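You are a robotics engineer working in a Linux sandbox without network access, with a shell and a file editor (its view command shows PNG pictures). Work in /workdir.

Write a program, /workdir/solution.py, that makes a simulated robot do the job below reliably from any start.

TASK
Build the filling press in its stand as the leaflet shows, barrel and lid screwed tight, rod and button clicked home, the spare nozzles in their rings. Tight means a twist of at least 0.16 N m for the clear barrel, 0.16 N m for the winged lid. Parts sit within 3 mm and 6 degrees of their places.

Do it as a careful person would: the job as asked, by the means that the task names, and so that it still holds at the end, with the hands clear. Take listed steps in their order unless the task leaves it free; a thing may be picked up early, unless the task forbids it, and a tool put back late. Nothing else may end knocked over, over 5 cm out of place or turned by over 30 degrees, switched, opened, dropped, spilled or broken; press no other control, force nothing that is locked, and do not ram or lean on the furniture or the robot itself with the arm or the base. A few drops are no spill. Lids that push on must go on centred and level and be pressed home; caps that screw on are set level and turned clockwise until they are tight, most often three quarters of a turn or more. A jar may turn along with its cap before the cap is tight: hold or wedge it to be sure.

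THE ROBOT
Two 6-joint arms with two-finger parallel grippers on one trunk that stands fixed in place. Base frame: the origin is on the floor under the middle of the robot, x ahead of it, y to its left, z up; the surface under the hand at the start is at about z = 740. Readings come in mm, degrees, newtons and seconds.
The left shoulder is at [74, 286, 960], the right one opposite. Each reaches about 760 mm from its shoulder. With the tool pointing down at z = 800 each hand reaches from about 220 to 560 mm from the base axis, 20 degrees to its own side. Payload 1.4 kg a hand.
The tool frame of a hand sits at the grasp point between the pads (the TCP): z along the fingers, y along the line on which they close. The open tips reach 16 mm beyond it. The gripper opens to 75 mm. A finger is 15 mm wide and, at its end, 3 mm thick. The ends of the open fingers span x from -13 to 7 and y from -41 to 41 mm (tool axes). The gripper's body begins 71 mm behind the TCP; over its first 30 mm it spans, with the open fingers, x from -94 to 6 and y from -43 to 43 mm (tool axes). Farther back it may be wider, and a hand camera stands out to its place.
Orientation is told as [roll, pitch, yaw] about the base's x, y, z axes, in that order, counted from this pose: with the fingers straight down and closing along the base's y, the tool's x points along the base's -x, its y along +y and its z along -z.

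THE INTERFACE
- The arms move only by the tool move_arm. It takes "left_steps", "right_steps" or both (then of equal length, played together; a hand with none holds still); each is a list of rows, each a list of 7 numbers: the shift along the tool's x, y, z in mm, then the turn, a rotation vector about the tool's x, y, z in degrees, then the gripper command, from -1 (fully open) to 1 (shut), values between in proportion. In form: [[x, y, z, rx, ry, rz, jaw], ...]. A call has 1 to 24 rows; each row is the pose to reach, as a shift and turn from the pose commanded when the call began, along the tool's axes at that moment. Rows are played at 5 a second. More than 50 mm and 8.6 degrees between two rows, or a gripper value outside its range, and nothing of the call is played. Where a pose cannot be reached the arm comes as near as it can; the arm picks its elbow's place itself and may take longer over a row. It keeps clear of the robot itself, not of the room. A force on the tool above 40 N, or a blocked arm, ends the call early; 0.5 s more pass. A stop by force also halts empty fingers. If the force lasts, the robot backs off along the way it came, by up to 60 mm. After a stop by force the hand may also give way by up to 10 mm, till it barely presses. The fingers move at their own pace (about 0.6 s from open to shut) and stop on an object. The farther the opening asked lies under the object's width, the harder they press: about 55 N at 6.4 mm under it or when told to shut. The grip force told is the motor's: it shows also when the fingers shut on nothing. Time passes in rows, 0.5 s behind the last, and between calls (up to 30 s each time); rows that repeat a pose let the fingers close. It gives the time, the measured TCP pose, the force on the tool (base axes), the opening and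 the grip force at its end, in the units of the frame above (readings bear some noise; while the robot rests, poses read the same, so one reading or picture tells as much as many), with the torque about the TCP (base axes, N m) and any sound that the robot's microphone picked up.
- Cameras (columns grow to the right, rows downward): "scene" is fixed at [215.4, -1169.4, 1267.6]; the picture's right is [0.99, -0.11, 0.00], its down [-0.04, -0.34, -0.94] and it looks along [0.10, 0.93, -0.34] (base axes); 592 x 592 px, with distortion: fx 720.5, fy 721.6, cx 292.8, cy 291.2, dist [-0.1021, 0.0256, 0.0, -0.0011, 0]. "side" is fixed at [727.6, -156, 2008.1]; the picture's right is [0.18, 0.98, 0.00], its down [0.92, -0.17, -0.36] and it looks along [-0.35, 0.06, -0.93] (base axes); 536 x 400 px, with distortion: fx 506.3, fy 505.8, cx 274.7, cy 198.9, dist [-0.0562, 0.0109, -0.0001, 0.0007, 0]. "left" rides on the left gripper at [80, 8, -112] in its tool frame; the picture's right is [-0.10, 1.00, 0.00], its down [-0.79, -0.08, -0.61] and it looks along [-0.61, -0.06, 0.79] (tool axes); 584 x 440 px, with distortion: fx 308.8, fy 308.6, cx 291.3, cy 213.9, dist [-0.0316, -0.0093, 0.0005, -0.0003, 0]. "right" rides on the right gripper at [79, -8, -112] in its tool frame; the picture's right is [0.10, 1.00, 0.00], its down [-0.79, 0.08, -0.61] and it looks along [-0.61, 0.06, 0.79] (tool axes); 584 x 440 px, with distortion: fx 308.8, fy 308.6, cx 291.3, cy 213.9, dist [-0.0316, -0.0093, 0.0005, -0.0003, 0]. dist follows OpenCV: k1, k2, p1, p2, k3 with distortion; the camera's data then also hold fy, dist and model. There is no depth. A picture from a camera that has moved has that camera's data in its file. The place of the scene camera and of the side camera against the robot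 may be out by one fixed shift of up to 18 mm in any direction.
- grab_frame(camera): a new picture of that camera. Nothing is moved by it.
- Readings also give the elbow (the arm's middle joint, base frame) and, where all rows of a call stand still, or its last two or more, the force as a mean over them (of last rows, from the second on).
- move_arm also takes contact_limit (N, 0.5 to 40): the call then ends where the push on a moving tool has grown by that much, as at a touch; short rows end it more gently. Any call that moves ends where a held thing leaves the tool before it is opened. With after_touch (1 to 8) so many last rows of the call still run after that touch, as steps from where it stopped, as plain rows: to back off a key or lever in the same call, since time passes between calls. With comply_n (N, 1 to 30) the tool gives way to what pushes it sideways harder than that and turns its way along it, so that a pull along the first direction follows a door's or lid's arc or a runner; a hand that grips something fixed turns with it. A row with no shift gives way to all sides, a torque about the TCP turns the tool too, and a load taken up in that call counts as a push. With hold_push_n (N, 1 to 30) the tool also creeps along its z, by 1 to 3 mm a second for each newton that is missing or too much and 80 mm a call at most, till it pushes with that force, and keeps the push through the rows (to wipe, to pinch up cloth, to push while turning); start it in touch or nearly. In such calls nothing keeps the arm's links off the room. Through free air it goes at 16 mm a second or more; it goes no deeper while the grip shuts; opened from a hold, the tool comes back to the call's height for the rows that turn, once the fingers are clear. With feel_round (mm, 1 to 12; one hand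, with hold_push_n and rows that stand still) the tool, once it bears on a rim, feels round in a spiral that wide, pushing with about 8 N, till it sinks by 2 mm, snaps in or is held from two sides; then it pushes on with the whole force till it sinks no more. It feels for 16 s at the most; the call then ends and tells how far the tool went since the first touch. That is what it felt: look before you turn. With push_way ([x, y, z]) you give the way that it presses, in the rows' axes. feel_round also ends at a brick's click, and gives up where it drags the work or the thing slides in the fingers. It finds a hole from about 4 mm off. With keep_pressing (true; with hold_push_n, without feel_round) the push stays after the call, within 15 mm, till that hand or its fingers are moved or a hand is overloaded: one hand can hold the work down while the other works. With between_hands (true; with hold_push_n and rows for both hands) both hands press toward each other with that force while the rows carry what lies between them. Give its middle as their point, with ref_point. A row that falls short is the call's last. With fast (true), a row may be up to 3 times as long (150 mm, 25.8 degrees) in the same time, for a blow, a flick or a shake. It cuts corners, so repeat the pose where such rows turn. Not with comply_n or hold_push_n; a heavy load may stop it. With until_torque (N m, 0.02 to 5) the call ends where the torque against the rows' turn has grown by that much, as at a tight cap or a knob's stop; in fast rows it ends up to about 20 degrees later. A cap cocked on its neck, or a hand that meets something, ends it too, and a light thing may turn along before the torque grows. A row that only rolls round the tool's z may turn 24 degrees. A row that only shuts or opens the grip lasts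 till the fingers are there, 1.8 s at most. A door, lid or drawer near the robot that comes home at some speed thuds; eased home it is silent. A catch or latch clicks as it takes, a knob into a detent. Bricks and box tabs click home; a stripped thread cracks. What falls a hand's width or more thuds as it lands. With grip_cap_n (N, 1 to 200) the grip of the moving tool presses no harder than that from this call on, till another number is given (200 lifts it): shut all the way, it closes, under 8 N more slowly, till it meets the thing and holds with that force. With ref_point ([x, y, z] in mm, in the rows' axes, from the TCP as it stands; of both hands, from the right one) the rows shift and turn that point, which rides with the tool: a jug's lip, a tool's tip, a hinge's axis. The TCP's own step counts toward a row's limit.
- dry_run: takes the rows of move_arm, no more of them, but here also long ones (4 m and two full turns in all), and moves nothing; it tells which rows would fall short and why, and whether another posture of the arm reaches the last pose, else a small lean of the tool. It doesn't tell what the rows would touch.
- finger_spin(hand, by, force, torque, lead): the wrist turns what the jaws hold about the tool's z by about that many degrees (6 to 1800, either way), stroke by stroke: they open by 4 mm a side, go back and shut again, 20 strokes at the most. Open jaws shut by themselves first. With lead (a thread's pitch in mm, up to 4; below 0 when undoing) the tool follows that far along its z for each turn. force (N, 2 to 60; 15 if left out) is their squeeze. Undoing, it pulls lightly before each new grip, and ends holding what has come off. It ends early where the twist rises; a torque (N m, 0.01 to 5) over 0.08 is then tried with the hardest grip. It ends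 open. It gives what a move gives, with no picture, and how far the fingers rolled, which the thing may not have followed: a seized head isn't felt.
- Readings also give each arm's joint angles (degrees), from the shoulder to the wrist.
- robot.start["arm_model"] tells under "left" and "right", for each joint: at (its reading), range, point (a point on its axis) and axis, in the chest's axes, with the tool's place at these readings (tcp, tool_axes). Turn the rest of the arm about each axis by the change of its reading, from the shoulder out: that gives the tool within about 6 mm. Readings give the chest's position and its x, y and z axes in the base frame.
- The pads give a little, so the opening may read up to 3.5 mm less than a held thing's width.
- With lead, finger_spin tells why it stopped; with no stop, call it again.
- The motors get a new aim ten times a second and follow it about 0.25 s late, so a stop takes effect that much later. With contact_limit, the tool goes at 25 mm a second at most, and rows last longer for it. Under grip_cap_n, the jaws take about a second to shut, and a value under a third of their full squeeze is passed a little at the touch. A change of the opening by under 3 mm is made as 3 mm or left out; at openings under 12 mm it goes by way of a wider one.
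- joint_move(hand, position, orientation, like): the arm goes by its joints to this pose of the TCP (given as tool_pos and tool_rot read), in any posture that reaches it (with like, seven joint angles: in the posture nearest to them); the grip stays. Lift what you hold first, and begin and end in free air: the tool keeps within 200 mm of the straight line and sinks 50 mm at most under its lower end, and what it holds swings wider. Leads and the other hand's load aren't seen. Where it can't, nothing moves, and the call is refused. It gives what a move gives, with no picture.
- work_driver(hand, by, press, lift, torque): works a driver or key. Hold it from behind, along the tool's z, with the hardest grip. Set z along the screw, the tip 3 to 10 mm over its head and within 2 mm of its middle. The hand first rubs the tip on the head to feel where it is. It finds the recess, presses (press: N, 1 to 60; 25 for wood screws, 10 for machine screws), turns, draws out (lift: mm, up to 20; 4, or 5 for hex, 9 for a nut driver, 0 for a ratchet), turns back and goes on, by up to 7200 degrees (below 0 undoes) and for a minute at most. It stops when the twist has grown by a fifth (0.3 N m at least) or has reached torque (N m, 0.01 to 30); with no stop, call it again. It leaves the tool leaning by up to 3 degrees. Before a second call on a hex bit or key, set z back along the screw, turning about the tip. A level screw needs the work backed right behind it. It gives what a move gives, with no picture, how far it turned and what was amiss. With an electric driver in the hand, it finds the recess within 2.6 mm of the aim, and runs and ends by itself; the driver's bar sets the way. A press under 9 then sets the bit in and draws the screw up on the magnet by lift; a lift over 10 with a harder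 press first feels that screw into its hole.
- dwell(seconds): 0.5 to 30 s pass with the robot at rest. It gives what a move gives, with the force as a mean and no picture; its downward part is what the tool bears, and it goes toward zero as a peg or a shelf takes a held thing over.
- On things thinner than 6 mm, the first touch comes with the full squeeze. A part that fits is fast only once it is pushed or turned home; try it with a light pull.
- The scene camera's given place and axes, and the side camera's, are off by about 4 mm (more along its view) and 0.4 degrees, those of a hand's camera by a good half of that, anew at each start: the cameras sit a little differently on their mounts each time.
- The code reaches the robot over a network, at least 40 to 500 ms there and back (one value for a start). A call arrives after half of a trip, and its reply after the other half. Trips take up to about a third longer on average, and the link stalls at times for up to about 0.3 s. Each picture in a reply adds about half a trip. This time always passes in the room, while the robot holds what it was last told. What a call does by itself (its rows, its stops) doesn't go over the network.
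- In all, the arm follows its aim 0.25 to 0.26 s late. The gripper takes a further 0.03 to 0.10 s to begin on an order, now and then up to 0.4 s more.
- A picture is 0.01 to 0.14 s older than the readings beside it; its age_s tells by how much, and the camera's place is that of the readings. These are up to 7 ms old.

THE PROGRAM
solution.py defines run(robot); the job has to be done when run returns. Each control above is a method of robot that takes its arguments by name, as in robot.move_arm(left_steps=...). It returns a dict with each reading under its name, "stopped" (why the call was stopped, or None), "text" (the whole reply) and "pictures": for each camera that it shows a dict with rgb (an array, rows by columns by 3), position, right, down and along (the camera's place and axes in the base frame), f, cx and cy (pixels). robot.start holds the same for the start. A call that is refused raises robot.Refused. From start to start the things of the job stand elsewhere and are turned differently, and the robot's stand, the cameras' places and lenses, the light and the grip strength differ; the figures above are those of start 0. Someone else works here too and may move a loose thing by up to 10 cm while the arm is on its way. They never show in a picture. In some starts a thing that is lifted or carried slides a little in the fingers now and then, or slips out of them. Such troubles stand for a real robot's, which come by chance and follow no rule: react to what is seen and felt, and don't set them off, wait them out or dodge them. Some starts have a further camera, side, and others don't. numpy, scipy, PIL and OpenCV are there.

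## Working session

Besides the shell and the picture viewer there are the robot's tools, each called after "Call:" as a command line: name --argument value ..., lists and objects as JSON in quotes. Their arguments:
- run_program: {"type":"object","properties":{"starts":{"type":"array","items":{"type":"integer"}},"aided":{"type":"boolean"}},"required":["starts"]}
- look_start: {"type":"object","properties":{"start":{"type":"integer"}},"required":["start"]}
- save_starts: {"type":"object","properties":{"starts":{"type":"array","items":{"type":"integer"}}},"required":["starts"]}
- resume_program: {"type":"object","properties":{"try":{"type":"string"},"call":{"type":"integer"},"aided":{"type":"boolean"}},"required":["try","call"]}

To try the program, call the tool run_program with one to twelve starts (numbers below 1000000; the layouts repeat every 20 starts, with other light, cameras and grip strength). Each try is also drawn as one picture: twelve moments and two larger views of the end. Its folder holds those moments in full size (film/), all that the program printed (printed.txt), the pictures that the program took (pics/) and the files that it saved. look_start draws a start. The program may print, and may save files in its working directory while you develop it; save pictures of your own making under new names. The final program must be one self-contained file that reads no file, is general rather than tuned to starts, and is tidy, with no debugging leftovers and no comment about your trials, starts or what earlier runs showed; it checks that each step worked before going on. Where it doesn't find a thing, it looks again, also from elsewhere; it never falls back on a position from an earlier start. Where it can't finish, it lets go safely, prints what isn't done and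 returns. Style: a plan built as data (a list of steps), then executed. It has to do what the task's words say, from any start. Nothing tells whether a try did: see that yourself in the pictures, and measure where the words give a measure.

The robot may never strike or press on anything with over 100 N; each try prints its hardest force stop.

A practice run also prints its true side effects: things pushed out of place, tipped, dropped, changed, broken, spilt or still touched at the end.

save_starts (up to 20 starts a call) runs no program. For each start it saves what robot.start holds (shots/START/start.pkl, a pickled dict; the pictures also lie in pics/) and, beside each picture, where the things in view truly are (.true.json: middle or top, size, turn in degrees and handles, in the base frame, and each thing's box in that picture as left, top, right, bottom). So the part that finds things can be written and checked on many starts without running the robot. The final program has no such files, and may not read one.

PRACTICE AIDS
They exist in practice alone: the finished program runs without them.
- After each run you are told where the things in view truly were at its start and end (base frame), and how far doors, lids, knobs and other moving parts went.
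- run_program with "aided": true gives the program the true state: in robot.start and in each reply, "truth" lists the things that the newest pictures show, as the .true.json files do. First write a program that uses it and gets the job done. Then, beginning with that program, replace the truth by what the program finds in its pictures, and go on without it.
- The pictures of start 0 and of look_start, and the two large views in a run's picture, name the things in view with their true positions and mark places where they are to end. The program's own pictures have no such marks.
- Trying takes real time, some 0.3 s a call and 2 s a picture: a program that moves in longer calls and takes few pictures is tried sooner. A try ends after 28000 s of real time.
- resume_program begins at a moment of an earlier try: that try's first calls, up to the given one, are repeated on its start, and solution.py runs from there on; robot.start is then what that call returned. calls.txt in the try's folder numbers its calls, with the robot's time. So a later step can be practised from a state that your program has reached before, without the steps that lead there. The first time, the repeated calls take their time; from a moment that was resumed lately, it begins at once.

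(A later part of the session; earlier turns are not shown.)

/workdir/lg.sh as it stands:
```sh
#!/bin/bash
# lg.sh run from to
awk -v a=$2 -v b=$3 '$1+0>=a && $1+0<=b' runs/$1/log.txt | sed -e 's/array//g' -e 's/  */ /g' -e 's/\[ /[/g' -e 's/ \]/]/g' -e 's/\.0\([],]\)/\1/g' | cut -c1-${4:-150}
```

Call:
run_program --starts '[26,28,64,25,30,32,35]' --aided true

```text
start 26: the program ran to its end; ended at 1778 s after 949 calls; force stops 0; side effects: none; picture: runs/052_start26/film.png
truly, at the start (base frame, mm): press stand middle [531.0, 63.0, 765.0], turned -77.0 degrees; nozzle ring middle [416.0, 78.0, 747.0], turned -99.0 degrees; pink nozzle middle [412.0, -10.0, 759.0], turned 67.0 degrees; yellow nozzle middle [444.0, 228.0, 759.0], turned -115.0 degrees; green nozzle middle [390.0, 371.0, 759.0], turned -22.0 degrees; piston middle [642.0, 162.0, 751.0], turned 14.0 degrees; clear barrel middle [573.0, -102.0, 760.0], turned -17.0 degrees; plunger rod middle [383.0, 146.0, 798.0], turned -88.0 degrees; winged lid middle [393.0, -119.0, 751.0], turned -8.0 degrees; thumb button middle [453.0, 405.0, 752.0], turned 167.0 degrees; drying block middle [381.0, 212.0, 756.0], turned -88.0 degrees; green felt pen middle [447.0, 514.0, 758.0], turned -90.0 degrees
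truly, at the end (base frame, mm): press stand middle [531.0, 63.0, 765.0], turned -78.0 degrees; nozzle ring middle [522.0, 102.0, 791.0], turned 100.0 degrees; pink nozzle middle [544.0, 4.0, 779.0], turned 35.0 degrees; yellow nozzle middle [522.0, 102.0, 782.0], turned -125.0 degrees; green nozzle middle [535.0, 45.0, 779.0], turned -78.0 degrees; piston middle [522.0, 103.0, 812.0], turned -16.0 degrees; clear barrel middle [522.0, 102.0, 837.0], turned 4.0 degrees; plunger rod middle [522.0, 103.0, 867.0], turned -89.0 degrees; winged lid middle [522.0, 102.0, 888.0], turned -78.0 degrees; thumb button middle [522.0, 103.0, 924.0], turned 136.0 degrees; crank handle middle [347.0, 560.0, 756.0], turned -90.0 degrees; green felt pen middle [447.0, 514.0, 758.0], turned -90.0 degrees; pen rest middle [447.0, 509.0, 749.0], turned -90.0 degrees; rubber chuck middle [347.0, 625.0, 750.0], turned -90.0 degrees; small wheel middle [427.0, 625.0, 754.0], turned -90.0 degrees; drying block middle [380.0, 213.0, 756.0], turned -88.0 degrees
The filling press is built.
calls 949 real 1254 cpu 155 MB 454

start 28: the program ran to its end; ended at 851 s after 540 calls; force stops 0; side effects: none; picture: runs/052_start28/film.png
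truly, at the start (base frame, mm): press stand middle [367.0, -160.0, 765.0], turned -75.0 degrees; nozzle ring middle [639.0, 85.0, 747.0], turned 171.0 degrees; pink nozzle middle [368.0, 298.0, 759.0], turned -5.0 degrees; yellow nozzle middle [448.0, 177.0, 750.0], turned 14.0 degrees; green nozzle middle [421.0, 236.0, 759.0], turned 173.0 degrees; piston middle [363.0, 77.0, 751.0], turned 99.0 degrees; clear barrel middle [607.0, -92.0, 760.0], turned -165.0 degrees; plunger rod middle [430.0, 4.0, 798.0], turned -95.0 degrees; winged lid middle [560.0, -185.0, 751.0], turned -41.0 degrees; thumb button middle [552.0, 292.0, 752.0], turned -96.0 degrees; crank handle middle [347.0, 510.0, 756.0], turned -90.0 degrees; rubber chuck middle [347.0, 575.0, 750.0], turned -90.0 degrees; green felt pen middle [447.0, 464.0, 758.0], turned -90.0 degrees; pen rest middle [447.0, 459.0, 749.0], turned -90.0 degrees; small wheel middle [427.0, 575.0, 754.0], turned -90.0 degrees; drying block middle [436.0, 70.0, 756.0], turned -95.0 degrees
truly, at the end (base frame, mm): press stand middle [366.0, -160.0, 765.0], turned -76.0 degrees; nozzle ring middle [357.0, -122.0, 791.0], turned 161.0 degrees; pink nozzle middle [381.0, -220.0, 779.0], turned -142.0 degrees; yellow nozzle middle [357.0, -121.0, 782.0], turned -94.0 degrees; green nozzle middle [371.0, -179.0, 779.0], turned 137.0 degrees; piston middle [357.0, -121.0, 812.0], turned 31.0 degrees; clear barrel middle [357.0, -122.0, 837.0], turned -76.0 degrees; plunger rod middle [357.0, -121.0, 867.0], turned -84.0 degrees; winged lid middle [357.0, -122.0, 888.0], turned 104.0 degrees; thumb button middle [357.0, -121.0, 924.0], turned -156.0 degrees; green felt pen middle [447.0, 464.0, 758.0], turned -90.0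 degrees; pen rest middle [447.0, 459.0, 749.0], turned -90.0 degrees; thumb nut middle [522.0, 470.0, 747.0], turned -90.0 degrees; purple pen holder middle [590.0, 465.0, 782.0], turned -90.0 degrees; striper base middle [556.0, 630.0, 798.0], turned -90.0 degrees
The filling press is built.
calls 540 real 822 cpu 124 MB 454

start 64: the program ran to its end; ended at 1570 s after 955 calls; force stops 1, the hardest at 40 N; side effects: none; picture: runs/052_start64/film.png
truly, at the start (base frame, mm): press stand middle [667.0, 38.0, 765.0], turned -95.0 degrees; nozzle ring middle [768.0, -90.0, 747.0], turned 1.0 degrees; pink nozzle middle [521.0, 156.0, 759.0], turned -27.0 degrees; yellow nozzle middle [387.0, 374.0, 759.0], turned 121.0 degrees; green nozzle middle [401.0, -45.0, 759.0], turned -145.0 degrees; piston middle [583.0, 167.0, 751.0], turned -17.0 degrees; clear barrel middle [552.0, -180.0, 760.0], turned 178.0 degrees; plunger rod middle [406.0, 92.0, 798.0], turned -103.0 degrees; winged lid middle [545.0, 68.0, 751.0], turned 1.0 degrees; thumb button middle [429.0, -120.0, 752.0], turned -150.0 degrees; drying block middle [421.0, 156.0, 756.0], turned -103.0 degrees; green felt pen middle [497.0, 464.0, 758.0], turned -90.0 degrees; pen rest middle [497.0, 459.0, 749.0], turned -90.0 degrees; crank handle middle [397.0, 510.0, 756.0], turned -90.0 degrees
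truly, at the end (base frame, mm): press stand middle [665.0, 39.0, 765.0], turned -97.0 degrees; nozzle ring middle [670.0, 79.0, 791.0], turned 20.0 degrees; pink nozzle middle [658.0, -21.0, 779.0], turned -49.0 degrees; yellow nozzle middle [670.0, 79.0, 782.0], turned 33.0 degrees; green nozzle middle [662.0, 21.0, 779.0], turned -125.0 degrees; piston middle [669.0, 79.0, 812.0], turned -37.0 degrees; clear barrel middle [670.0, 79.0, 837.0], turned 98.0 degrees; plunger rod middle [669.0, 79.0, 867.0], turned -89.0 degrees; winged lid middle [670.0, 79.0, 888.0], turned -37.0 degrees; thumb button middle [669.0, 79.0, 924.0], turned -126.0 degrees; crank handle middle [397.0, 510.0, 756.0], turned -90.0 degrees; rubber chuck middle [397.0, 575.0, 750.0], turned -90.0 degrees; green felt pen middle [497.0, 464.0, 758.0], turned -90.0 degrees; pen rest middle [497.0, 459.0, 749.0], turned -90.0 degrees; small wheel middle [477.0, 575.0, 754.0], turned -90.0 degrees; drive wheel middle [452.0, 670.0, 753.0], turned -90.0 degrees
ring: the right arm did not get there: stopped in row 16 (right hand): the held thing left the tool; the commanded pose is now the measured one
lid: the left arm did not get there: stopped in row 12 (left hand): the arm was blocked; the commanded pose is now the measured one
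lid: the left arm did not get there: stopped in row 12 (left hand): the arm was blocked; the commanded pose is now the measured one
lid: the left arm did not get there: stopped in row 4 (left hand): the force on the tool passed its limit at 40 N (the readings are from after the stop); the commanded pose is now the measured one
The filling press is built.
calls 955 real 1169 cpu 171 MB 459

start 25: the program ran to its end; ended at 1793 s after 1091 calls; force stops 0; side effects: none; picture: runs/052_start25/film.png
truly, at the start (base frame, mm): press stand middle [577.0, -15.0, 765.0], turned -90.0 degrees; nozzle ring middle [472.0, 74.0, 747.0], turned 149.0 degrees; pink nozzle middle [608.0, 182.0, 759.0], turned 43.0 degrees; yellow nozzle middle [517.0, 266.0, 759.0], turned 42.0 degrees; green nozzle middle [313.0, 134.0, 759.0], turned 20.0 degrees; piston middle [502.0, -185.0, 751.0], turned 2.0 degrees; clear barrel middle [363.0, 4.0, 760.0], turned -10.0 degrees; plunger rod middle [393.0, 89.0, 798.0], turned -82.0 degrees; winged lid middle [385.0, -105.0, 751.0], turned -174.0 degrees; thumb button middle [673.0, -97.0, 752.0], turned -4.0 degrees; crank handle middle [347.0, 460.0, 756.0], turned -90.0 degrees; rubber chuck middle [347.0, 525.0, 750.0], turned -90.0 degrees; small wheel middle [427.0, 525.0, 754.0], turned -90.0 degrees; drying block middle [383.0, 154.0, 756.0], turned -82.0 degrees; green felt pen middle [447.0, 414.0, 758.0], turned -90.0 degrees; pen rest middle [447.0, 409.0, 749.0], turned -90.0 degrees
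truly, at the end (base frame, mm): press stand middle [577.0, -15.0, 765.0], turned -91.0 degrees; nozzle ring middle [577.0, 25.0, 791.0], turned 148.0 degrees; pink nozzle middle [576.0, -75.0, 779.0], turned -30.0 degrees; yellow nozzle middle [576.0, 25.0, 782.0], turned -45.0 degrees; green nozzle middle [576.0, -34.0, 779.0], turned -19.0 degrees; piston middle [576.0, 24.0, 812.0], turned -8.0 degrees; clear barrel middle [577.0, 25.0, 837.0], turned -139.0 degrees; plunger rod middle [576.0, 24.0, 867.0], turned -112.0 degrees; winged lid middle [577.0, 25.0, 888.0], turned 90.0 degrees; thumb button middle [576.0, 24.0, 924.0], turned -5.0 degrees; crank handle middle [347.0, 460.0, 756.0], turned -90.0 degrees; rubber chuck middle [347.0, 525.0, 750.0], turned -90.0 degrees; green felt pen middle [447.0, 414.0, 758.0], turned -90.0 degrees; small wheel middle [427.0, 525.0, 754.0], turned -90.0 degrees; pen rest middle [447.0, 409.0, 749.0], turned -90.0 degrees; drive wheel middle [402.0, 620.0, 753.0], turned -90.0 degrees
rod: the rod does not click
rod: the rod does not click
The filling press is built.
calls 1091 real 1371 cpu 211 MB 477

start 30: the program ran to its end; ended at 1811 s after 980 calls; force stops 0; side effects: none; picture: runs/052_start30/film.png
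truly, at the start (base frame, mm): press stand middle [531.0, 39.0, 765.0], turned -86.0 degrees; nozzle ring middle [587.0, 298.0, 747.0], turned 51.0 degrees; pink nozzle middle [351.0, 48.0, 759.0], turned -86.0 degrees; yellow nozzle middle [423.0, 222.0, 759.0], turned -130.0 degrees; green nozzle middle [427.0, 72.0, 759.0], turned -26.0 degrees; piston middle [642.0, -173.0, 751.0], turned -58.0 degrees; clear barrel middle [512.0, -134.0, 760.0], turned 81.0 degrees; plunger rod middle [354.0, 144.0, 798.0], turned -94.0 degrees; winged lid middle [379.0, -122.0, 751.0], turned -132.0 degrees; thumb button middle [624.0, 83.0, 752.0], turned 87.0 degrees; drying block middle [358.0, 210.0, 756.0], turned -94.0 degrees; green felt pen middle [447.0, 464.0, 758.0], turned -90.0 degrees; pen rest middle [447.0, 459.0, 749.0], turned -90.0 degrees; crank handle middle [347.0, 510.0, 756.0], turned -90.0 degrees; thumb nut middle [522.0, 470.0, 747.0], turned -90.0 degrees
truly, at the end (base frame, mm): press stand middle [530.0, 39.0, 765.0], turned -87.0 degrees; nozzle ring middle [528.0, 79.0, 791.0], turned -29.0 degrees; pink nozzle middle [533.0, -21.0, 779.0], turned -80.0 degrees; yellow nozzle middle [528.0, 79.0, 782.0], turned -165.0 degrees; green nozzle middle [531.0, 21.0, 779.0], turned -35.0 degrees; piston middle [527.0, 80.0, 812.0], turned -52.0 degrees; clear barrel middle [528.0, 79.0, 837.0], turned -160.0 degrees; plunger rod middle [527.0, 80.0, 867.0], turned -75.0 degrees; winged lid middle [528.0, 79.0, 888.0], turned -87.0 degrees; thumb button middle [527.0, 80.0, 924.0], turned 121.0 degrees; crank handle middle [347.0, 510.0, 756.0], turned -90.0 degrees; rubber chuck middle [347.0, 575.0, 750.0], turned -90.0 degrees; green felt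 pen middle [447.0, 464.0, 758.0], turned -90.0 degrees; pen rest middle [447.0, 459.0, 749.0], turned -90.0 degrees; small wheel middle [427.0, 575.0, 754.0], turned -90.0 degrees; drying block middle [357.0, 210.0, 756.0], turned -94.0 degrees
The filling press is built.
calls 980 real 1258 cpu 147 MB 460

start 32: the program ran to its end; ended at 1170 s after 669 calls; force stops 0; side effects: none; picture: runs/052_start32/film.png
truly, at the start (base frame, mm): press stand middle [474.0, 155.0, 765.0], turned 99.0 degrees; nozzle ring middle [404.0, -3.0, 747.0], turned -180.0 degrees; pink nozzle middle [477.0, 315.0, 759.0], turned 123.0 degrees; yellow nozzle middle [204.0, 314.0, 759.0], turned 15.0 degrees; green nozzle middle [476.0, 25.0, 759.0], turned 12.0 degrees; piston middle [290.0, 2.0, 751.0], turned 128.0 degrees; clear barrel middle [422.0, -139.0, 760.0], turned 109.0 degrees; plunger rod middle [272.0, 90.0, 798.0], turned -101.0 degrees; winged lid middle [309.0, -156.0, 751.0], turned -137.0 degrees; thumb button middle [285.0, 338.0, 752.0], turned -11.0 degrees; drying block middle [285.0, 155.0, 756.0], turned -101.0 degrees; green felt pen middle [347.0, 464.0, 758.0], turned -90.0 degrees; pen rest middle [347.0, 459.0, 749.0], turned -90.0 degrees; leaflet middle [676.0, 68.0, 873.0], turned -88.0 degrees; thumb nut middle [422.0, 470.0, 747.0], turned -90.0 degrees; purple pen holder middle [490.0, 465.0, 782.0], turned -90.0 degrees
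truly, at the end (base frame, mm): press stand middle [474.0, 156.0, 765.0], turned 98.0 degrees; nozzle ring middle [480.0, 116.0, 791.0], turned 156.0 degrees; pink nozzle middle [465.0, 215.0, 779.0], turned 68.0 degrees; yellow nozzle middle [480.0, 116.0, 782.0], turned 79.0 degrees; green nozzle middle [471.0, 175.0, 779.0], turned 33.0 degrees; piston middle [480.0, 116.0, 812.0], turned -141.0 degrees; clear barrel middle [480.0, 116.0, 837.0], turned -90.0 degrees; plunger rod middle [480.0, 116.0, 867.0], turned -54.0 degrees; winged lid middle [480.0, 116.0, 888.0], turned -82.0 degrees; thumb button middle [480.0, 117.0, 924.0], turned -123.0 degrees; crank handle middle [247.0, 510.0, 756.0], turned -90.0 degrees; green felt pen middle [347.0, 464.0, 758.0], turned -90.0 degrees; pen rest middle [347.0, 459.0, 749.0], turned -90.0 degrees; rubber chuck middle [247.0, 575.0, 750.0], turned -90.0 degrees; small wheel middle [327.0, 575.0, 754.0], turned -90.0 degrees; thumb nut middle [422.0, 470.0, 747.0], turned -90.0 degrees
barrel: the right arm did not get there: stopped in row 5 (right hand): the held thing left the tool; the commanded pose is now the measured one
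The filling press is built.
calls 669 real 962 cpu 135 MB 460

start 35: the program ran to its end; ended at 1853 s after 1192 calls; force stops 0; side effects: none; picture: runs/052_start35/film.png
truly, at the start (base frame, mm): press stand middle [575.0, -33.0, 765.0], turned -94.0 degrees; nozzle ring middle [496.0, 125.0, 747.0], turned 52.0 degrees; pink nozzle middle [485.0, -50.0, 759.0], turned 117.0 degrees; yellow nozzle middle [486.0, 232.0, 759.0], turned 22.0 degrees; green nozzle middle [432.0, -94.0, 759.0], turned 22.0 degrees; piston middle [357.0, -110.0, 751.0], turned 56.0 degrees; clear barrel middle [609.0, -234.0, 760.0], turned -49.0 degrees; plunger rod middle [322.0, -29.0, 798.0], turned -83.0 degrees; winged lid middle [389.0, -245.0, 751.0], turned -76.0 degrees; thumb button middle [439.0, 7.0, 752.0], turned 168.0 degrees; crank handle middle [297.0, 410.0, 756.0], turned -90.0 degrees; rubber chuck middle [297.0, 475.0, 750.0], turned -90.0 degrees; small wheel middle [377.0, 475.0, 754.0], turned -90.0 degrees; green felt pen middle [397.0, 364.0, 758.0], turned -90.0 degrees; pen rest middle [397.0, 359.0, 749.0], turned -90.0 degrees; drive wheel middle [352.0, 570.0, 753.0], turned -90.0 degrees
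truly, at the end (base frame, mm): press stand middle [563.0, -26.0, 765.0], turned -107.0 degrees; nozzle ring middle [575.0, 12.0, 791.0], turned 10.0 degrees; pink nozzle middle [546.0, -84.0, 779.0], turned 129.0 degrees; yellow nozzle middle [575.0, 11.0, 782.0], turned -63.0 degrees; green nozzle middle [558.0, -44.0, 779.0], turned 2.0 degrees; piston middle [575.0, 12.0, 812.0], turned 9.0 degrees; clear barrel middle [575.0, 12.0, 837.0], turned 156.0 degrees; plunger rod middle [575.0, 12.0, 867.0], turned -70.0 degrees; winged lid middle [575.0, 12.0, 888.0], turned -107.0 degrees; thumb button middle [575.0, 12.0, 924.0], turned 137.0 degrees; crank handle middle [297.0, 410.0, 756.0], turned -90.0 degrees; rubber chuck middle [297.0, 475.0, 750.0], turned -90.0 degrees; small wheel middle [377.0, 475.0, 754.0], turned -90.0 degrees; drive wheel middle [352.0, 570.0, 753.0], turned -90.0 degrees; green felt pen middle [397.0, 364.0, 758.0], turned -90.0 degrees; pen rest middle [397.0, 359.0, 749.0], turned -90.0 degrees
lid: the right arm did not get there: stopped in row 12 (right hand): the arm was blocked; the commanded pose is now the measured one
lid: the left arm did not get there: stopped in row 12 (left hand): the arm was blocked; the commanded pose is now the measured one
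The filling press is built.
calls 1192 real 1320 cpu 174 MB 457
```

```bash
cd /workdir && grep -n -E "TROUBLE|=====" runs/052_start64/log.txt runs/052_start35/log.txt runs/052_start25/log.txt | cut -c1-130
```

```text
runs/052_start64/log.txt:13:75 ===== set_in green nozzle
runs/052_start64/log.txt:24:102 ===== set_in pink nozzle
runs/052_start64/log.txt:35:134 ===== set_in ring
runs/052_start64/log.txt:46:180 TROUBLE the right arm did not get there: stopped in row 16 (right hand): the held thing left the t
runs/052_start64/log.txt:61:235 ===== set_in yellow nozzle
runs/052_start64/log.txt:72:261 ===== screw_tight barrel
runs/052_start64/log.txt:157:524 ===== try_thread lid
runs/052_start64/log.txt:178:573 ===== set_in piston
runs/052_start64/log.txt:207:648 ===== click_home rod
runs/052_start64/log.txt:229:692 ===== screw_tight lid
runs/052_start64/log.txt:257:763 TROUBLE the left arm did not get there: stopped in row 12 (left hand): the arm was blocked; the c
runs/052_start64/log.txt:266:795 TROUBLE the left arm did not get there: stopped in row 12 (left hand): the arm was blocked; the c
runs/052_start64/log.txt:282:850 TROUBLE the left arm did not get there: stopped in row 4 (left hand): the force on the tool passe
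runs/052_start64/log.txt:304:917 ===== click_home button
runs/052_start35/log.txt:13:75 ===== set_in green nozzle
runs/052_start35/log.txt:24:102 ===== set_in pink nozzle
runs/052_start35/log.txt:35:131 ===== set_in ring
runs/052_start35/log.txt:48:164 ===== set_in yellow nozzle
runs/052_start35/log.txt:59:191 ===== screw_tight barrel
runs/052_start35/log.txt:134:425 ===== try_thread lid
runs/052_start35/log.txt:158:498 ===== turn_over barrel
runs/052_start35/log.txt:198:615 ===== screw_tight barrel
runs/052_start35/log.txt:277:852 ===== try_thread lid
runs/052_start35/log.txt:279:852 ===== set_in piston
runs/052_start35/log.txt:298:890 ===== click_home rod
runs/052_start35/log.txt:320:936 ===== screw_tight lid
runs/052_start35/log.txt:347:1013 TROUBLE the right arm did not get there: stopped in row 12 (right hand): the arm was blocked; th
runs/052_start35/log.txt:364:1082 TROUBLE the left arm did not get there: stopped in row 12 (left hand): the arm was blocked; the 
runs/052_start35/log.txt:386:1154 ===== click_home button
runs/052_start25/log.txt:13:75 ===== set_in green nozzle
runs/052_start25/log.txt:24:103 ===== set_in pink nozzle
runs/052_start25/log.txt:35:128 ===== set_in ring
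runs/052_start25/log.txt:48:155 ===== set_in yellow nozzle
runs/052_start25/log.txt:59:182 ===== screw_tight barrel
runs/052_start25/log.txt:124:396 ===== try_thread lid
runs/052_start25/log.txt:153:462 ===== set_in piston
runs/052_start25/log.txt:171:504 ===== click_home rod
runs/052_start25/log.txt:192:543 TROUBLE the rod does not click
runs/052_start25/log.txt:206:575 TROUBLE the rod does not click
runs/052_start25/log.txt:249:842 ===== screw_tight lid
runs/052_start25/log.txt:301:1014 ===== click_home button
```

```bash
cd /workdir && ./lg.sh 052_start64 692 917 200; echo; ./lg.sh 052_start35 936 1154 200
```

```text
692 glance 10 40
692 measure stand 0.86 636 [0.04 -0.93 -0.34 -0.09 0.09 0.1] 0.86
692 refined 0.7 203 [-0.55 0.47 -1.14]
692 check rod 0.92 137 [0.28 -0.19 -0.16 -0.11 0.66 3.61]
692 truth ([670, 78, 867], [813, 921], -84, 0)
692 ===== screw_tight lid
692 take lid left tilt 45 3.5 False [526.55 -125.68 740.] to goal
696 measure lid 0.79 343 [-0.91 -0.44 0.77 -0.04 0.19 -5.89] 0.79
702 grip [-0.24 0.07 0.53] [-0.7 -0.92 0.92] 47.4
705 in hand 0.83 313 [-0.04 0.12 -0.43 0.75 0.13 -0.37]
709 in hand 0.87 311 [-0.1 0.1 -0.35 0.48 0.18 -0.56]
713 glance 0 80
713 measure stand 0.87 776 [-0. -0.12 -0.83 -0.18 0.02 -0.02] 0.87
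713 refined 0.85 287 [1.51 1.86 0.91]
721 over at [-0.4 0.2 39.7] lean [0.1 0.] yaw 63.2 F [0.1 0.1 -0.]
722 touch at [1.7 2.6 32.9] lean [1. -0.3] yaw 63.0 F [-0.2 0.4 -0.3]
723 rocked at [-1.6 -8.4 10.1] lean [-3.2 0.5] yaw 62.9 F [-0.5 0.1 -0.6]
728 over at [-1.2 -2.2 10.3] lean [-1. 0.2] yaw 63.0 F [-0.1 -0.3 1.]
729 touch at [0.2 1.6 9.6] lean [0.3 -0.2] yaw 63.0 F [0.2 -0.3 -0.]
730 rocked at [1.5 1.2 10.1] lean [0.3 -0.8] yaw 63.0 F [-0.1 -0.1 -3.2]
731 rocked at [-0.2 0.8 4.] lean [-0.6 -0.4] yaw 63.0 F [-0.4 -0.3 -2.]
732 down at [2.2 2.5 4.8] lean [0.1 -0.5] yaw 62.9 F [-0.1 0.1 -2.7]
733 turned 25 left 695 [0.25]
736 stroke left 60 16.5
740 measure lid 0.92 316 [2.62 -0.72 -0.79 -0.08 0.3 1.01] 0.92
744 grip [-0.36 0.78 -0.47] [0.79 0.85 -0.06] 19.4
746 turned 85 left 611 [0.2 0.23]
749 stroke left 60 3.5
753 measure lid 0.84 291 [4.68 -0.54 -1.32 0. 0.27 8.38] 0.84
753 stroke left 60 3.5
757 measure lid 0.89 298 [4.79 2.62 -0.81 -0.08 0.26 -0.91] 0.89
762 grip [-0.14 -0.17 -0.52] [-0. -0.67 -0.25] 47.9
763 >> stopped in row 12 (left hand): the arm was blocked; the commanded pose is now the measured one
763 TROUBLE the left arm did not get there: stopped in row 12 (left hand): the arm was blocked; the commanded pose is now the measured one
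771 stroke left 60 3.5
775 measure lid 0.83 306 [2.33 -0.71 -1.86 -0.11 0.31 -0.05] 0.83
780 grip [-0.58 0.83 -1.16] [-0.22 1.1 -0.93] 47.4
782 turned 90 left 528 [0.17 0.29]
785 stroke left 60 16.5
789 measure lid 0.91 318 [2.86 -0.97 -0.97 -0.06 0.31 1.01] 0.91
794 grip [-0.12 0.62 0.03] [-0.28 0.84 -1.2] 19.9
795 >> stopped in row 12 (left hand): the arm was blocked; the commanded pose is now the measured one
795 TROUBLE the left arm did not get there: stopped in row 12 (left hand): the arm was blocked; the commanded pose is now the measured one
803 stroke left 60 3.5
807 measure lid 0.88 295 [3.09 -0.79 -2.19 -0.11 0.27 -5.15] 0.88
812 grip [-0.46 -1. -1.27] [-0.74 0.17 -0.43] 47.9
814 turned 85 left 439 [0.19 0.29]
817 stroke left 60 3.5
821 measure lid 0.86 293 [2.82 -0.41 -1.85 -0.1 0.38 1.7] 0.86
825 grip [0.56 0.54 0.81] [0.66 0.63 1.21] 47.9
827 turned 65 left 376 [0.3 0.27]
830 stroke left 60 16.5
834 measure lid 0.91 314 [3.11 -0.69 -1.56 -0.18 0.32 0.14] 0.91
838 grip [0.81 0.15 -0.72] [0.6 0.25 -1.11] 20.0
840 turned 85 left 291 [0.31 0.39]
843 stroke left 60 3.5
847 measure lid 0.87 289 [3.64 -1.22 -2.12 -0.07 0.31 6.64] 0.87
850 >> stopped in row 4 (left hand): the force on the tool passed its limit at 40 N (the readings are from after the stop); the commanded pose is now the measured one
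850 TROUBLE the left arm did not get there: stopped in row 4 (left hand): the force on the tool passed its limit at 40 N (the readings are from after the stop); the commanded pose is now the measured 
855 stroke left 60 3.5
859 measure lid 0.87 298 [3.7 2.03 -1.01 -0.11 0.33 2.77] 0.87
864 grip [-0.32 0.04 -1.14] [-0.39 -0.56 0.05] 47.4
866 turned 90 left 211 [0.21 0.21]
869 stroke left 60 16.5
873 measure lid 0.91 316 [2.67 -0.58 -1.68 -0.09 0.32 0.93] 0.91
877 grip [0.48 -0.39 -0.43] [0.37 -0.08 -0.9] 19.6
879 turned 90 left 121 [0.18 0.33]
882 stroke left 60 3.5
886 measure lid 0.85 297 [2.97 -0.72 -2.22 -0.08 0.33 -4.56] 0.85
892 grip [-0.03 -0.71 0.6] [-0.19 -0.81 0.42] 47.4
893 turned 45 left 72 [0.98]
896 stroke left 60 3.5
900 measure lid 0.9 286 [2.18 -0.29 -2.58 -0.13 0.26 3.41] 0.9
907 grip [0.07 -0.25 0.13] [0.17 -0.14 0.24] 47.9
908 turned 6 left 69 [0.92]
917 glance 10 80
917 measure stand 0.93 707 [-1.31 0.59 -1.53 -0.09 0. -2.58] 0.93
917 refined 0.47 277 [-0.01 1.16 -0.49]
917 check lid 0.84 299 [1.1 1.35 0.37 -0.16 0.81 2.64]
917 truth ([670, 79, 888], [876, 899], -37, 0)
917 ===== click_home button
917 take button left tilt 52 12 False [414.01 -116.98 740.] to goal

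936 glance 0 80
936 measure stand 0.88 737 [-0.32 0.24 -0.39 0. 0.02 0.31] 0.88
936 refined 0.74 217 [0.85 1.88 0.09]
936 check rod 0.92 143 [-0.12 -0.27 -0.67 -0.13 0.26 3.79]
936 truth ([576, 7, 867], [813, 921], -54, 0)
936 ===== screw_tight lid
936 take lid left tilt 45 3.5 False [499.95 199.71 740.] to goal
940 measure lid 0.87 338 [0.12 0.53 -1.18 0.05 0.1 0.27] 0.87
946 grip [-0.05 0.39 -0.84] [-0.16 0.39 -1.04] 47.8
949 in hand 0.91 295 [0.9 -0.15 0.93 -0.03 0.07 0.18]
953 in hand 0.87 295 [1.02 -0.34 0.9 0.25 0.27 0.16]
953 measure stand 0.83 468 [-0.48 1.84 -1.1 -0.21 0.04 -0.74] 0.83
958 over at [0.9 -0.5 37.6] lean [-0.1 0.] yaw 3.1 F [0.1 0.2 0.2]
959 touch at [-0.1 -1. 28.2] lean [-0.3 0.1] yaw 3.0 F [0.5 -0. -0.]
962 over at [-0.2 -0.6 27.3] lean [-0.2 0.1] yaw 3.1 F [0. 0.1 -0.1]
963 touch at [0.3 -0.8 16.7] lean [-0.4 0.2] yaw 3.0 F [0.8 -0.2 -0.5]
965 over at [-0. -0.4 16.3] lean [-0.2 0.1] yaw 3.1 F [0.2 0.1 0.1]
966 touch at [0.1 0.2 8.3] lean [0. 0.1] yaw 3.0 F [0.9 -0.4 -1.2]
967 down at [-0.3 -0.2 6.9] lean [-0.2 0.3] yaw 3.2 F [-0.1 0.1 -2.8]
968 turned 10 left 710 [0.28]
971 stroke right 45 3.5
977 measure lid 0.8 303 [-0.68 1.41 -0. 0.18 0.07 0.35] 0.8
983 grip [-0.15 -0.07 -1.21] [0.35 -0.07 -0.83] 47.5
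985 turned 75 left 635 [0.12 0.17]
988 stroke left 45 3.5
994 measure lid 0.84 310 [0.7 -0.24 -0.69 0. 0.11 0.76] 0.84
998 grip [0.74 0.19 0.11] [1.75 1.29 0.52] 47.8
1000 turned 75 left 561 [0.15 0.22]
1003 stroke right 60 3.5
1009 measure lid 0.89 297 [-0.13 1.31 0.4 0.22 0.32 -0.54] 0.89
1012 grip [-0.38 -0.8 -0.93] [0.22 -1.3 -2.36] 47.8
1013 >> stopped in row 12 (right hand): the arm was blocked; the commanded pose is now the measured one
1013 TROUBLE the right arm did not get there: stopped in row 12 (right hand): the arm was blocked; the commanded pose is now the measured one
1021 stroke right 45 3.5
1025 measure lid 0.85 294 [0.43 -1.07 -0.39 0.18 0.08 1.03] 0.85
1031 grip [-0.49 -0.05 -2.63] [-0.1 0.63 -2.43] 48.0
1033 turned 75 left 487 [0.18 0.19]
1036 stroke left 45 3.5
1042 measure lid 0.84 304 [1.22 -0.16 -1.34 0.01 0.16 -0.06] 0.84
1046 grip [-0.32 0.14 0.3] [0.15 -0.06 0.62] 47.5
1048 turned 80 left 407 [0.15 0.19]
1051 stroke right 52 3.5
1057 measure lid 0.84 300 [-0.95 0.76 -0.09 0.13 0.14 0.54] 0.84
1063 grip [-0.43 -0.28 -1.5] [-0.54 -1.07 -1.88] 47.5
1066 turned 95 left 312 [0.14 0.1 0.12]
1069 stroke left 52 3.5
1075 measure lid 0.86 297 [1.91 -0.41 -1.19 0.01 0.18 0.21] 0.86
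1081 grip [-0.38 -1.14 -0.19] [-0.97 -0.94 -0.69] 47.5
1082 >> stopped in row 12 (left hand): the arm was blocked; the commanded pose is now the measured one
1082 TROUBLE the left arm did not get there: stopped in row 12 (left hand): the arm was blocked; the commanded pose is now the measured one
1090 stroke left 52 3.5
1094 measure lid 0.89 294 [1.94 -1.6 -1.58 -0.05 0.18 0.74] 0.89
1097 grip [-0.07 0.19 -0.74] [0.23 0.49 -0.44] 47.8
1099 turned 65 left 248 [0.11 0.01]
1102 stroke right 52 3.5
1108 measure lid 0.88 288 [-0.24 1.07 -0.82 0.16 0.13 0.43] 0.88
1111 grip [-0.09 0.12 -1.18] [0.6 -0.08 -1.19] 48.0
1113 turned 90 left 158 [0.25 0.28]
1116 stroke left 52 3.5
1122 measure lid 0.89 299 [0.97 -1.87 -1.65 -0.02 0.18 0.11] 0.89
1126 grip [-0.31 0.93 -0.77] [0.76 1.33 -0.16] 47.8
1129 turned 90 left 69 [0.27 0.68 0.82]
1132 stroke right 52 3.5
1137 measure lid 0.86 283 [-2.16 5.32 -0.09 0.17 0.14 1.22] 0.86
1143 grip [1.08 0.07 0.32] [1.18 -0.13 0.42] 48.0
1145 turned 8 left 62 [0.83 0.94]
1154 glance 0 120
1154 measure stand 0.83 427 [-13.1 7.82 0.36 0.1 0.41 -12.58] 0.65
1154 refined 0.47 293 [-1.26 1.1 1.29]
1154 check lid 0.72 303 [-1.39 0.73 0.11 0.11 0.04 0.36]
1154 truth ([574, 12, 888], [876, 899], -107, 0)
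1154 ===== click_home button
1154 take button right tilt 45 12 False [441.13 5.6 740.] to goal
```

```bash
cd /workdir && ./lg.sh 052_start25 462 842 200
```

```text
462 truth ([355, -101, 777], [765, 789], 179, 1)
462 ===== set_in piston
462 take piston right tilt 45 14 False [498.54 -177.03 740.] to goal
467 measure piston 0.87 269 [4.05 3.56 -1.86 0.03 0.05 0.] 0.87
473 grip [-0.49 0.4 -0.66] [-0.87 -0.31 -1.26] 16.4
476 in hand 0.78 243 [-0.56 1.45 2.2 -0.1 -0.32 0.39]
480 in hand 0.76 245 [-0.67 1.46 2.53 -0.13 1.32 0.55]
484 glance 0 80
484 measure stand 0.8 469 [1.26 3.43 -0.7 0.2 0.13 -1.57] 0.8
484 refined 0.65 237 [0.26 -0.86 -0.43]
491 over at [-0.2 -0.6 90.7] lean [-0. 0.] yaw 0.1 F [-0.1 0. 0.2]
492 touch at [-0.7 0.1 82.6] lean [0.2 0.2] yaw 0.1 F [0.8 0.6 -1.6]
493 rocked at [6.9 -10.5 59.7] lean [-3.7 -2.] yaw 0.1 F [0.1 0.5 -0.6]
496 down at [6.9 -9. 74.8] lean [-0.5 -0.2] yaw -0.0 F [-0.4 -0.1 1.]
504 glance 0 80
504 measure stand 0.51 569 [0.25 -0.31 -0.69 -0.14 -0.07 -0.38] 0.51
504 refined 0.46 238 [-0.82 0.17 -0.97]
504 check piston 0.7 63 [0.17 1.01 1.4 0.59 -0.26 0.07]
504 truth ([575, 25, 817], [802, 831], 5, 9)
504 ===== click_home rod
504 take rod left tilt 45 80 False [384.63 96.68 743.33] to goal
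509 measure rod 0.89 130 [0.28 -1.5 0.95 -0.08 0.02 3.96] 0.89
512 grip [-0.08 0.51 -0.86] [-0.07 0.5 -0.82] 10.9
515 slid? 0.77 0.81 [0.52 0.09 -9.9 0.26 0.17 -0.13]
515 in hand 0.81 164 [-2.58 0.22 -0.02 -0.02 -1.71 0.06]
519 slid? 0.82 0.72 [0.87 -0.21 -10.19 0.57 0.52 -0.15]
519 in hand 0.82 166 [6.19 0.28 8.15 -0.06 0.73 0.26]
523 glance 0 80
523 measure stand 0.65 682 [0.81 -0.82 0.42 -0.03 0.04 1.22] 0.65
523 refined 0.35 100 [-0.44 0.62 -0.64]
532 over at [-1.7 -2.3 12.8] lean [-0.6 0.3] yaw -0.0 F [-0. -0.2 0.6]
533 touch at [2.4 4.2 12.4] lean [0.9 -0.4] yaw 0.0 F [0.8 -0.4 -2.2]
534 rocked at [-2.3 -8.8 -1.1] lean [-2.1 0.5] yaw -0.4 F [-0.2 -0.1 -1.6]
535 down at [-2.4 -7.8 -1.3] lean [0. -0.4] yaw -0.3 F [-0.4 -0.3 -2.9]
536 6 N at [2.7 8.9 -3.1] lean [0.5 0.1] yaw -0.2 F [0.1 -0.4 -3.]
537 10 N at [3.6 8.5 -3.1] lean [0.2 -0.] yaw -0.3 F [-0. -0.4 -3.]
538 14 N at [3. 9.5 -4.3] lean [-0. -0.] yaw -0.3 F [-0.1 0.3 -2.8]
539 17 N at [3.1 10.4 -4.2] lean [0.1 -0.1] yaw -0.2 F [0.2 0.1 -3.1]
540 20 N at [3.1 10. -4.7] lean [-0. -0.1] yaw 0.0 F [-0. 0.2 -2.8]
541 24 N at [4.5 12.6 -5.3] lean [0.4 -0.4] yaw 0.2 F [0.5 -0. -3.3]
543 TROUBLE the rod does not click
551 in hand 0.7 168 [-1.09 0.47 1.86 -0.11 1.73 0.47]
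555 glance 10 40
555 measure stand 0.83 558 [-2.5 0.39 0.49 -0.21 0.27 -0.03] 0.83
555 refined 0.85 52 [-0.04 -0.52 0.21]
565 over at [-1.4 -4.2 11.6] lean [-0.8 0.4] yaw -0.1 F [0. 0.2 1.1]
566 touch at [0.3 -1.3 5.9] lean [-0.1 0.1] yaw -0.0 F [1. -0.2 -1.6]
567 down at [1.9 -1.6 5.5] lean [0.1 0.3] yaw 0.2 F [0.3 0.5 -2.8]
568 6 N at [-2.5 1.4 4.6] lean [-0.1 0.1] yaw -0.1 F [-0. 0.1 -3.]
569 10 N at [-0. 1.8 4.4] lean [-0. -0.4] yaw 0.1 F [0.1 -0.2 -3.2]
570 14 N at [4.6 11.3 1.9] lean [1.5 -0.9] yaw 0.2 F [1.4 -0.5 -4.]
571 17 N at [5.7 9. 1.2] lean [-0. -0.1] yaw 0.4 F [-0.4 -0.2 -2.6]
572 20 N at [6. 8.9 1.3] lean [0. 0.2] yaw 0.2 F [-0.1 -0.3 -3.1]
573 24 N at [4. 10.6 0.6] lean [0. 0.] yaw 0.2 F [0.2 0.6 -2.9]
575 TROUBLE the rod does not click
583 wider 0.84 0.58 [-34.68 -1.23 19.4 0.5 -26.95 -0.84]
583 in hand 0.84 172 [-35.78 -0.76 21.26 0.3 -25.22 -0.39]
587 glance 0 120
587 measure stand 0.87 762 [3.38 -1.67 0.23 -0.11 0.16 -0.31] 0.87
587 refined 0.83 66 [-0.59 0.18 -0.58]
587 let down [503.69 162.52 804.27] 40 lean 60
614 locate rod 6
614 find rod [0.59 0.53 0.43] None ([530, 190, 746], [739, 754], 149, 90)
688 locate rod 24
688 find rod [0.62 0.54 0.47] (([518.59, 201.44, 746.05]), 90) ([530, 190, 746], [739, 754], 149, 90)
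688 take rod left tilt 70 80 False [545.35 248.34 746.05] to goal
693 measure rod 0.61 166 [7.48 -1.99 -2.12 0.02 -0.01 -0.4] 0.61
693 take rod left tilt 70 80 False [552.83 246.35 746.05] to goal
697 measure rod 0.54 175 [-1.17 0.83 -3.95 0.03 -0.02 0.47] 0.54
716 locate rod 6
716 find rod [0.6 0.52 0.44] None ([530, 190, 746], [739, 754], 149, 90)
790 locate rod 24
790 find rod [0.6 0.54 0.49] (([518.8 , 201.74, 746.05]), 89) ([530, 190, 746], [739, 754], 149, 90)
790 take rod left tilt 70 80 False [545.61 248.62 746.05] to goal
795 measure rod 0.65 168 [6.94 -2.59 -1.63 0.01 -0. 0.11] 0.65
795 take rod left tilt 70 80 False [552.55 246.03 746.05] to goal
799 measure rod 0.61 175 [-0.33 1.17 -1.23 0. -0. 0.05] 0.61
805 grip [-1.06 -0.11 2.4] [-1.72 -0.23 2.75] 10.7
808 in hand 0.93 116 [0.15 0.05 -0.23 -0.01 -0.03 0.14]
813 in hand 0.99 116 [0.02 0.13 0.34 -0.02 -0.45 0.24]
817 glance 20 120
817 measure stand 0.81 649 [0.42 -0.16 0.17 -0.19 0.14 0.13] 0.81
817 refined 0.0 0 [0. 0. 0.]
826 over at [-0. -1.2 10.6] lean [-0.7 0.3] yaw 0.1 F [-0.2 0.5 1.]
827 touch at [1.1 0.7 8.4] lean [0.1 0.1] yaw 0.1 F [2.2 -0.6 -2.1]
828 rocked at [1.6 -2.2 -1.3] lean [-1.5 0.] yaw -0.0 F [-0.2 0.3 -2.]
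829 down at [2.2 -2.3 -1.] lean [0.3 -0.3] yaw -0.0 F [-0.3 0. -3.1]
830 6 N at [-0.9 -2.4 -2.6] lean [-0. -0.4] yaw 0.0 F [-0.5 0.1 -3.]
831 10 N at [-0.5 -2.6 -3.] lean [0.1 -0.2] yaw 0.1 F [-0.3 0.4 -2.8]
832 14 N at [-0.6 -2.3 -3.] lean [0.2 -0.3] yaw 0.1 F [-0.3 0.2 -3.]
833 >> heard: snap
833 17 N at [-1.8 -1.4 -3.8] lean [-0. 0.1] yaw 0.0 F [-0. -0.5 -3.2]
842 glance 20 80
842 measure stand 0.83 640 [-0.57 0.07 -0.37 -0.32 0.22 0.21] 0.83
842 refined 0.65 184 [-0.68 -0.72 -0.64]
842 check rod 0.86 106 [-0.41 -1.22 -1.05 0.18 1.04 4.43]
842 truth ([577, 26, 867], [813, 921], -107, 0)
842 ===== screw_tight lid
```

```bash
cd /workdir && cat t21.py; sed -n 1,60p dev.py; sed -n 115,194p src/a_geometry.py
```

```text
from surv import *
import dev
def state(run,call=None):
    d='runs/'+run
    if call is None: call=max(int(os.path.basename(f)[2:-4]) for f in glob.glob(d+'/st*.pkl'))
    V,start,T=pickle.load(open(sorted(glob.glob(d+'/s[0-9]*.pkl'),key=lambda f:int(os.path.basename(f)[1:-4]))[0],'rb'))
    class R: pass
    r=R(); r.start=start; dev.log=lambda *a,**k:None
    j=Job(r); S=pickle.load(open(f'{d}/st{call}.pkl','rb')); P=lambda p:p and Pose(*p)
    j.calibration.values=S['values']
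    for n,p in S['poses'].items(): j.things[n].pose=P(p)
    j.seated.update({j.things[n]:P(p) for n,p in S['seated'].items()})
    j.things['barrel'].top_known=S['top']
    for s,(aim,op,load) in S['arms'].items():
        a=j.arms[s]; a.aim=a.q=aim; a.opening=a.width=op
        if load: t=j.things[load[0]]; a.load=Load(t,t.holds[load[1]] if isinstance(load[1],int) else Hold(*load[1]),P(load[2]),P(load[2])); a.width=a.load.hold.width
    j.space.leaflets=[Hull(c) for c in S['leaflets']]; j.space.known_table=Hull(S['table']); j.space.note_table()
    return j
def why(j,name):
    t=j.things[name]; site=Site(t.pose); print(name,t.pose(t.shape.centre),round(angle_between(t.pose.axis,Z)))
    for arm in j.arms.values():
      for hold in t.holds:
        spins=hold.spins if abs(site.pose.axis[2])>0.9 else (0,180)
        tools=site.pose*grasp_poses(hold,spins)
        for spare in (True,False):
            r=np.maximum(reach_effort(arm,tools,spare),reach_effort(arm,tools.shifted(Z*50),spare)); ok=np.isfinite(r)
            if ok.any():
                for play in (20,10):
                    gap=clearance(Pose(tools.pos[ok],tools.rot[ok]),hand_balls(hold.width+play),j.space.obstacles(arm,(t,)),True)
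                    k=np.nonzero(ok)[0][gap.argmax()]
                    print(' ',arm.side,hold.fingertips,'spare',spare,'play',play,'reach',ok.sum(),'best gap %.1f'%gap.max(),'tilt',TILTS[k//len(spins)],'spin',spins[k%len(spins)])
if __name__=='__main__':
    j=state(sys.argv[1])
    for n in sys.argv[2:]: why(j,n.replace('_',' '))
import glob,pickle,os,sys
_src=''.join(open(f).read() for f in sorted(glob.glob('/workdir/src/[a-y]_*.py')))
exec(compile(_src,'sol','exec'))
from montage import montage
np.set_printoptions(linewidth=200,suppress=True,precision=2)
def overlay(view,items,scale=3,pad=25,flip=True,gamma=0.7,crop=True):
    pts=[view.project(p(shown_edges(s,p,view,[i for i in items if i[0] is not s or i[1] is not p])[:,:3])) for s,p in items]
    a=np.concatenate(pts) if crop else np.zeros((0,2))
    if len(a): lo=np.maximum(a.min(0)-pad,0).astype(int); hi=np.minimum(a.max(0)+pad,view.size).astype(int)
    else: lo=np.zeros(2,int); hi=view.size
    im=view.rgb[lo[1]:hi[1],lo[0]:hi[0],::-1]; im=(255*(im/255.)**gamma).astype(np.uint8)
    im=cv2.resize(im,None,fx=scale,fy=scale,interpolation=cv2.INTER_CUBIC)
    for k,P in enumerate(pts):
        for u in P:
            c=tuple(np.round(((u-lo)+.5)*scale-.5).astype(int).tolist()); cv2.circle(im,c,1 if scale>=3 else 0,[(255,0,0),(255,255,0),(255,0,255),(0,255,255)][k%4],-1)
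    return cv2.rotate(im,cv2.ROTATE_180) if flip else im
def fitto(im,w,h):
    s=min(w/im.shape[1],h/im.shape[0]); return cv2.resize(im,None,fx=s,fy=s,interpolation=cv2.INTER_AREA)


# ---------------------------------------------------------------- the arm

SIDES = {"left": 1, "right": -1}
TOOL_DOWN = np.diag([-1.0, 1.0, -1.0])
JOINT_MIN = np.array([-148, -88, 22, -88, 2, -118.0])
JOINT_MAX = np.array([173, 118, 175, 88, 178, 118.0])
JOINT_STIFFNESS = np.array([80, 80, 80, 10.5, 10.5, 10.5]) * np.pi / 180  # N m per degree
SHOULDER_OUT, UPPER_ARM, FOREARM, FOREARM_OFFSET, WRIST = 20.0, 264.0, 245.0, 60.0, 74.0
TCP_FROM_WRIST = np.array([44.2, 0, 166.3])
LINK_MASSES = np.array([1.2, 1.0, 0.45, 0.9])


def arm_base(side):
    return np.array([60.0, 300.0 * SIDES[side], 960.0])


def read_pose(reply, side):
    turn = Rotation.from_euler("xyz", reply[f"{side}_tool_rot"], degrees=True).as_matrix()
    return Pose(reply[f"{side}_tool_pos"], turn @ TOOL_DOWN)


def tool_axes(heading, tilt):
    """Fingers closing level, tilted from straight down toward the heading, the camera behind them."""
    return turn_z(heading) @ turn_y(-tilt) @ TOOL_DOWN


def arm_chain(side, q):
    """The tool's pose, and a point and the direction of each joint's axis."""
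    s = SIDES[side]
    rot = turn_z(-s * q[0])
    points, axes = [arm_base(side), arm_base(side) + rot[:, 0] * SHOULDER_OUT], [-s * Z]
    for angle, link in zip(q[1:4], ([0, 0, UPPER_ARM], [-FOREARM_OFFSET, 0, FOREARM], [0, 0, WRIST])):
        rot = rot @ turn_y(angle)
        axes.append(rot[:, 1])
        points.append(points[-1] + rot @ link)
    axes.append(-s * rot[:, 0])
    rot = rot @ turn_x(-s * (q[4] - 90)) @ turn_z(-s * q[5])
    axes.append(-s * rot[:, 2])
    points.append(points[-1])
    return Pose(points[-1] + rot @ TCP_FROM_WRIST, rot), np.array(points), np.array(axes)


def forward(side, q):
    return arm_chain(side, q)[0]


def inverse(side, tool):
    """The joint angles for a tool pose, or for a stack of them; beyond reach the elbow comes out straight."""
    s = SIDES[side]
    wx, wy, wz = np.moveaxis(tool.pos - tool.rot @ TCP_FROM_WRIST - arm_base(side), -1, 0)
    swing = np.arctan2(wy, wx)
    (xx, xy, xz), (yx, yy, yz), (_, _, zz) = np.moveaxis(tool.rot, (-2, -1), (0, 1))
    cos, sin = np.cos(swing), np.sin(swing)
    pitch = np.arctan2(cos * xz + sin * yz, zz) % (2 * np.pi)
    out = np.hypot(wx, wy) - SHOULDER_OUT - WRIST * np.sin(pitch)
    up = wz - WRIST * np.cos(pitch)
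    fore = np.hypot(FOREARM, FOREARM_OFFSET)
    bend = np.arccos(np.clip((out ** 2 + up ** 2 - UPPER_ARM ** 2 - fore ** 2) / (2 * UPPER_ARM * fore), -1, 1))
    shoulder = np.arctan2(out, up) - np.arctan2(fore * np.sin(bend), UPPER_ARM + fore * np.cos(bend))
    elbow = bend + np.arctan2(FOREARM_OFFSET, FOREARM)
    sideways = np.arcsin(np.clip(sin * xz - cos * yz, -1, 1))
    roll = np.arctan2(cos * yx - sin * xx, cos * yy - sin * xy)
    return np.degrees(np.stack([-s * swing, shoulder, elbow, pitch - shoulder - elbow, np.pi / 2 - s * sideways, -s * roll], -1))


def weight_torques(side, q):
    """What the arm's own weight loads each joint with."""
    tool, points, axes = arm_chain(side, q)
    centres = np.r_[(points[1:4] + points[2:5]) / 2, [points[4] + tool.axis * 50]]
    carried = np.arange(6)[:, None] <= [1, 2, 3, 5]
    arms = ((centres - points[:, None]) * (LINK_MASSES * carried)[..., None]).sum(1)
    return (np.cross(arms, -9.81e-3 * Z) * axes).sum(1)


def joint_margins(q):
    return np.minimum(q - JOINT_MIN, JOINT_MAX - q)
```

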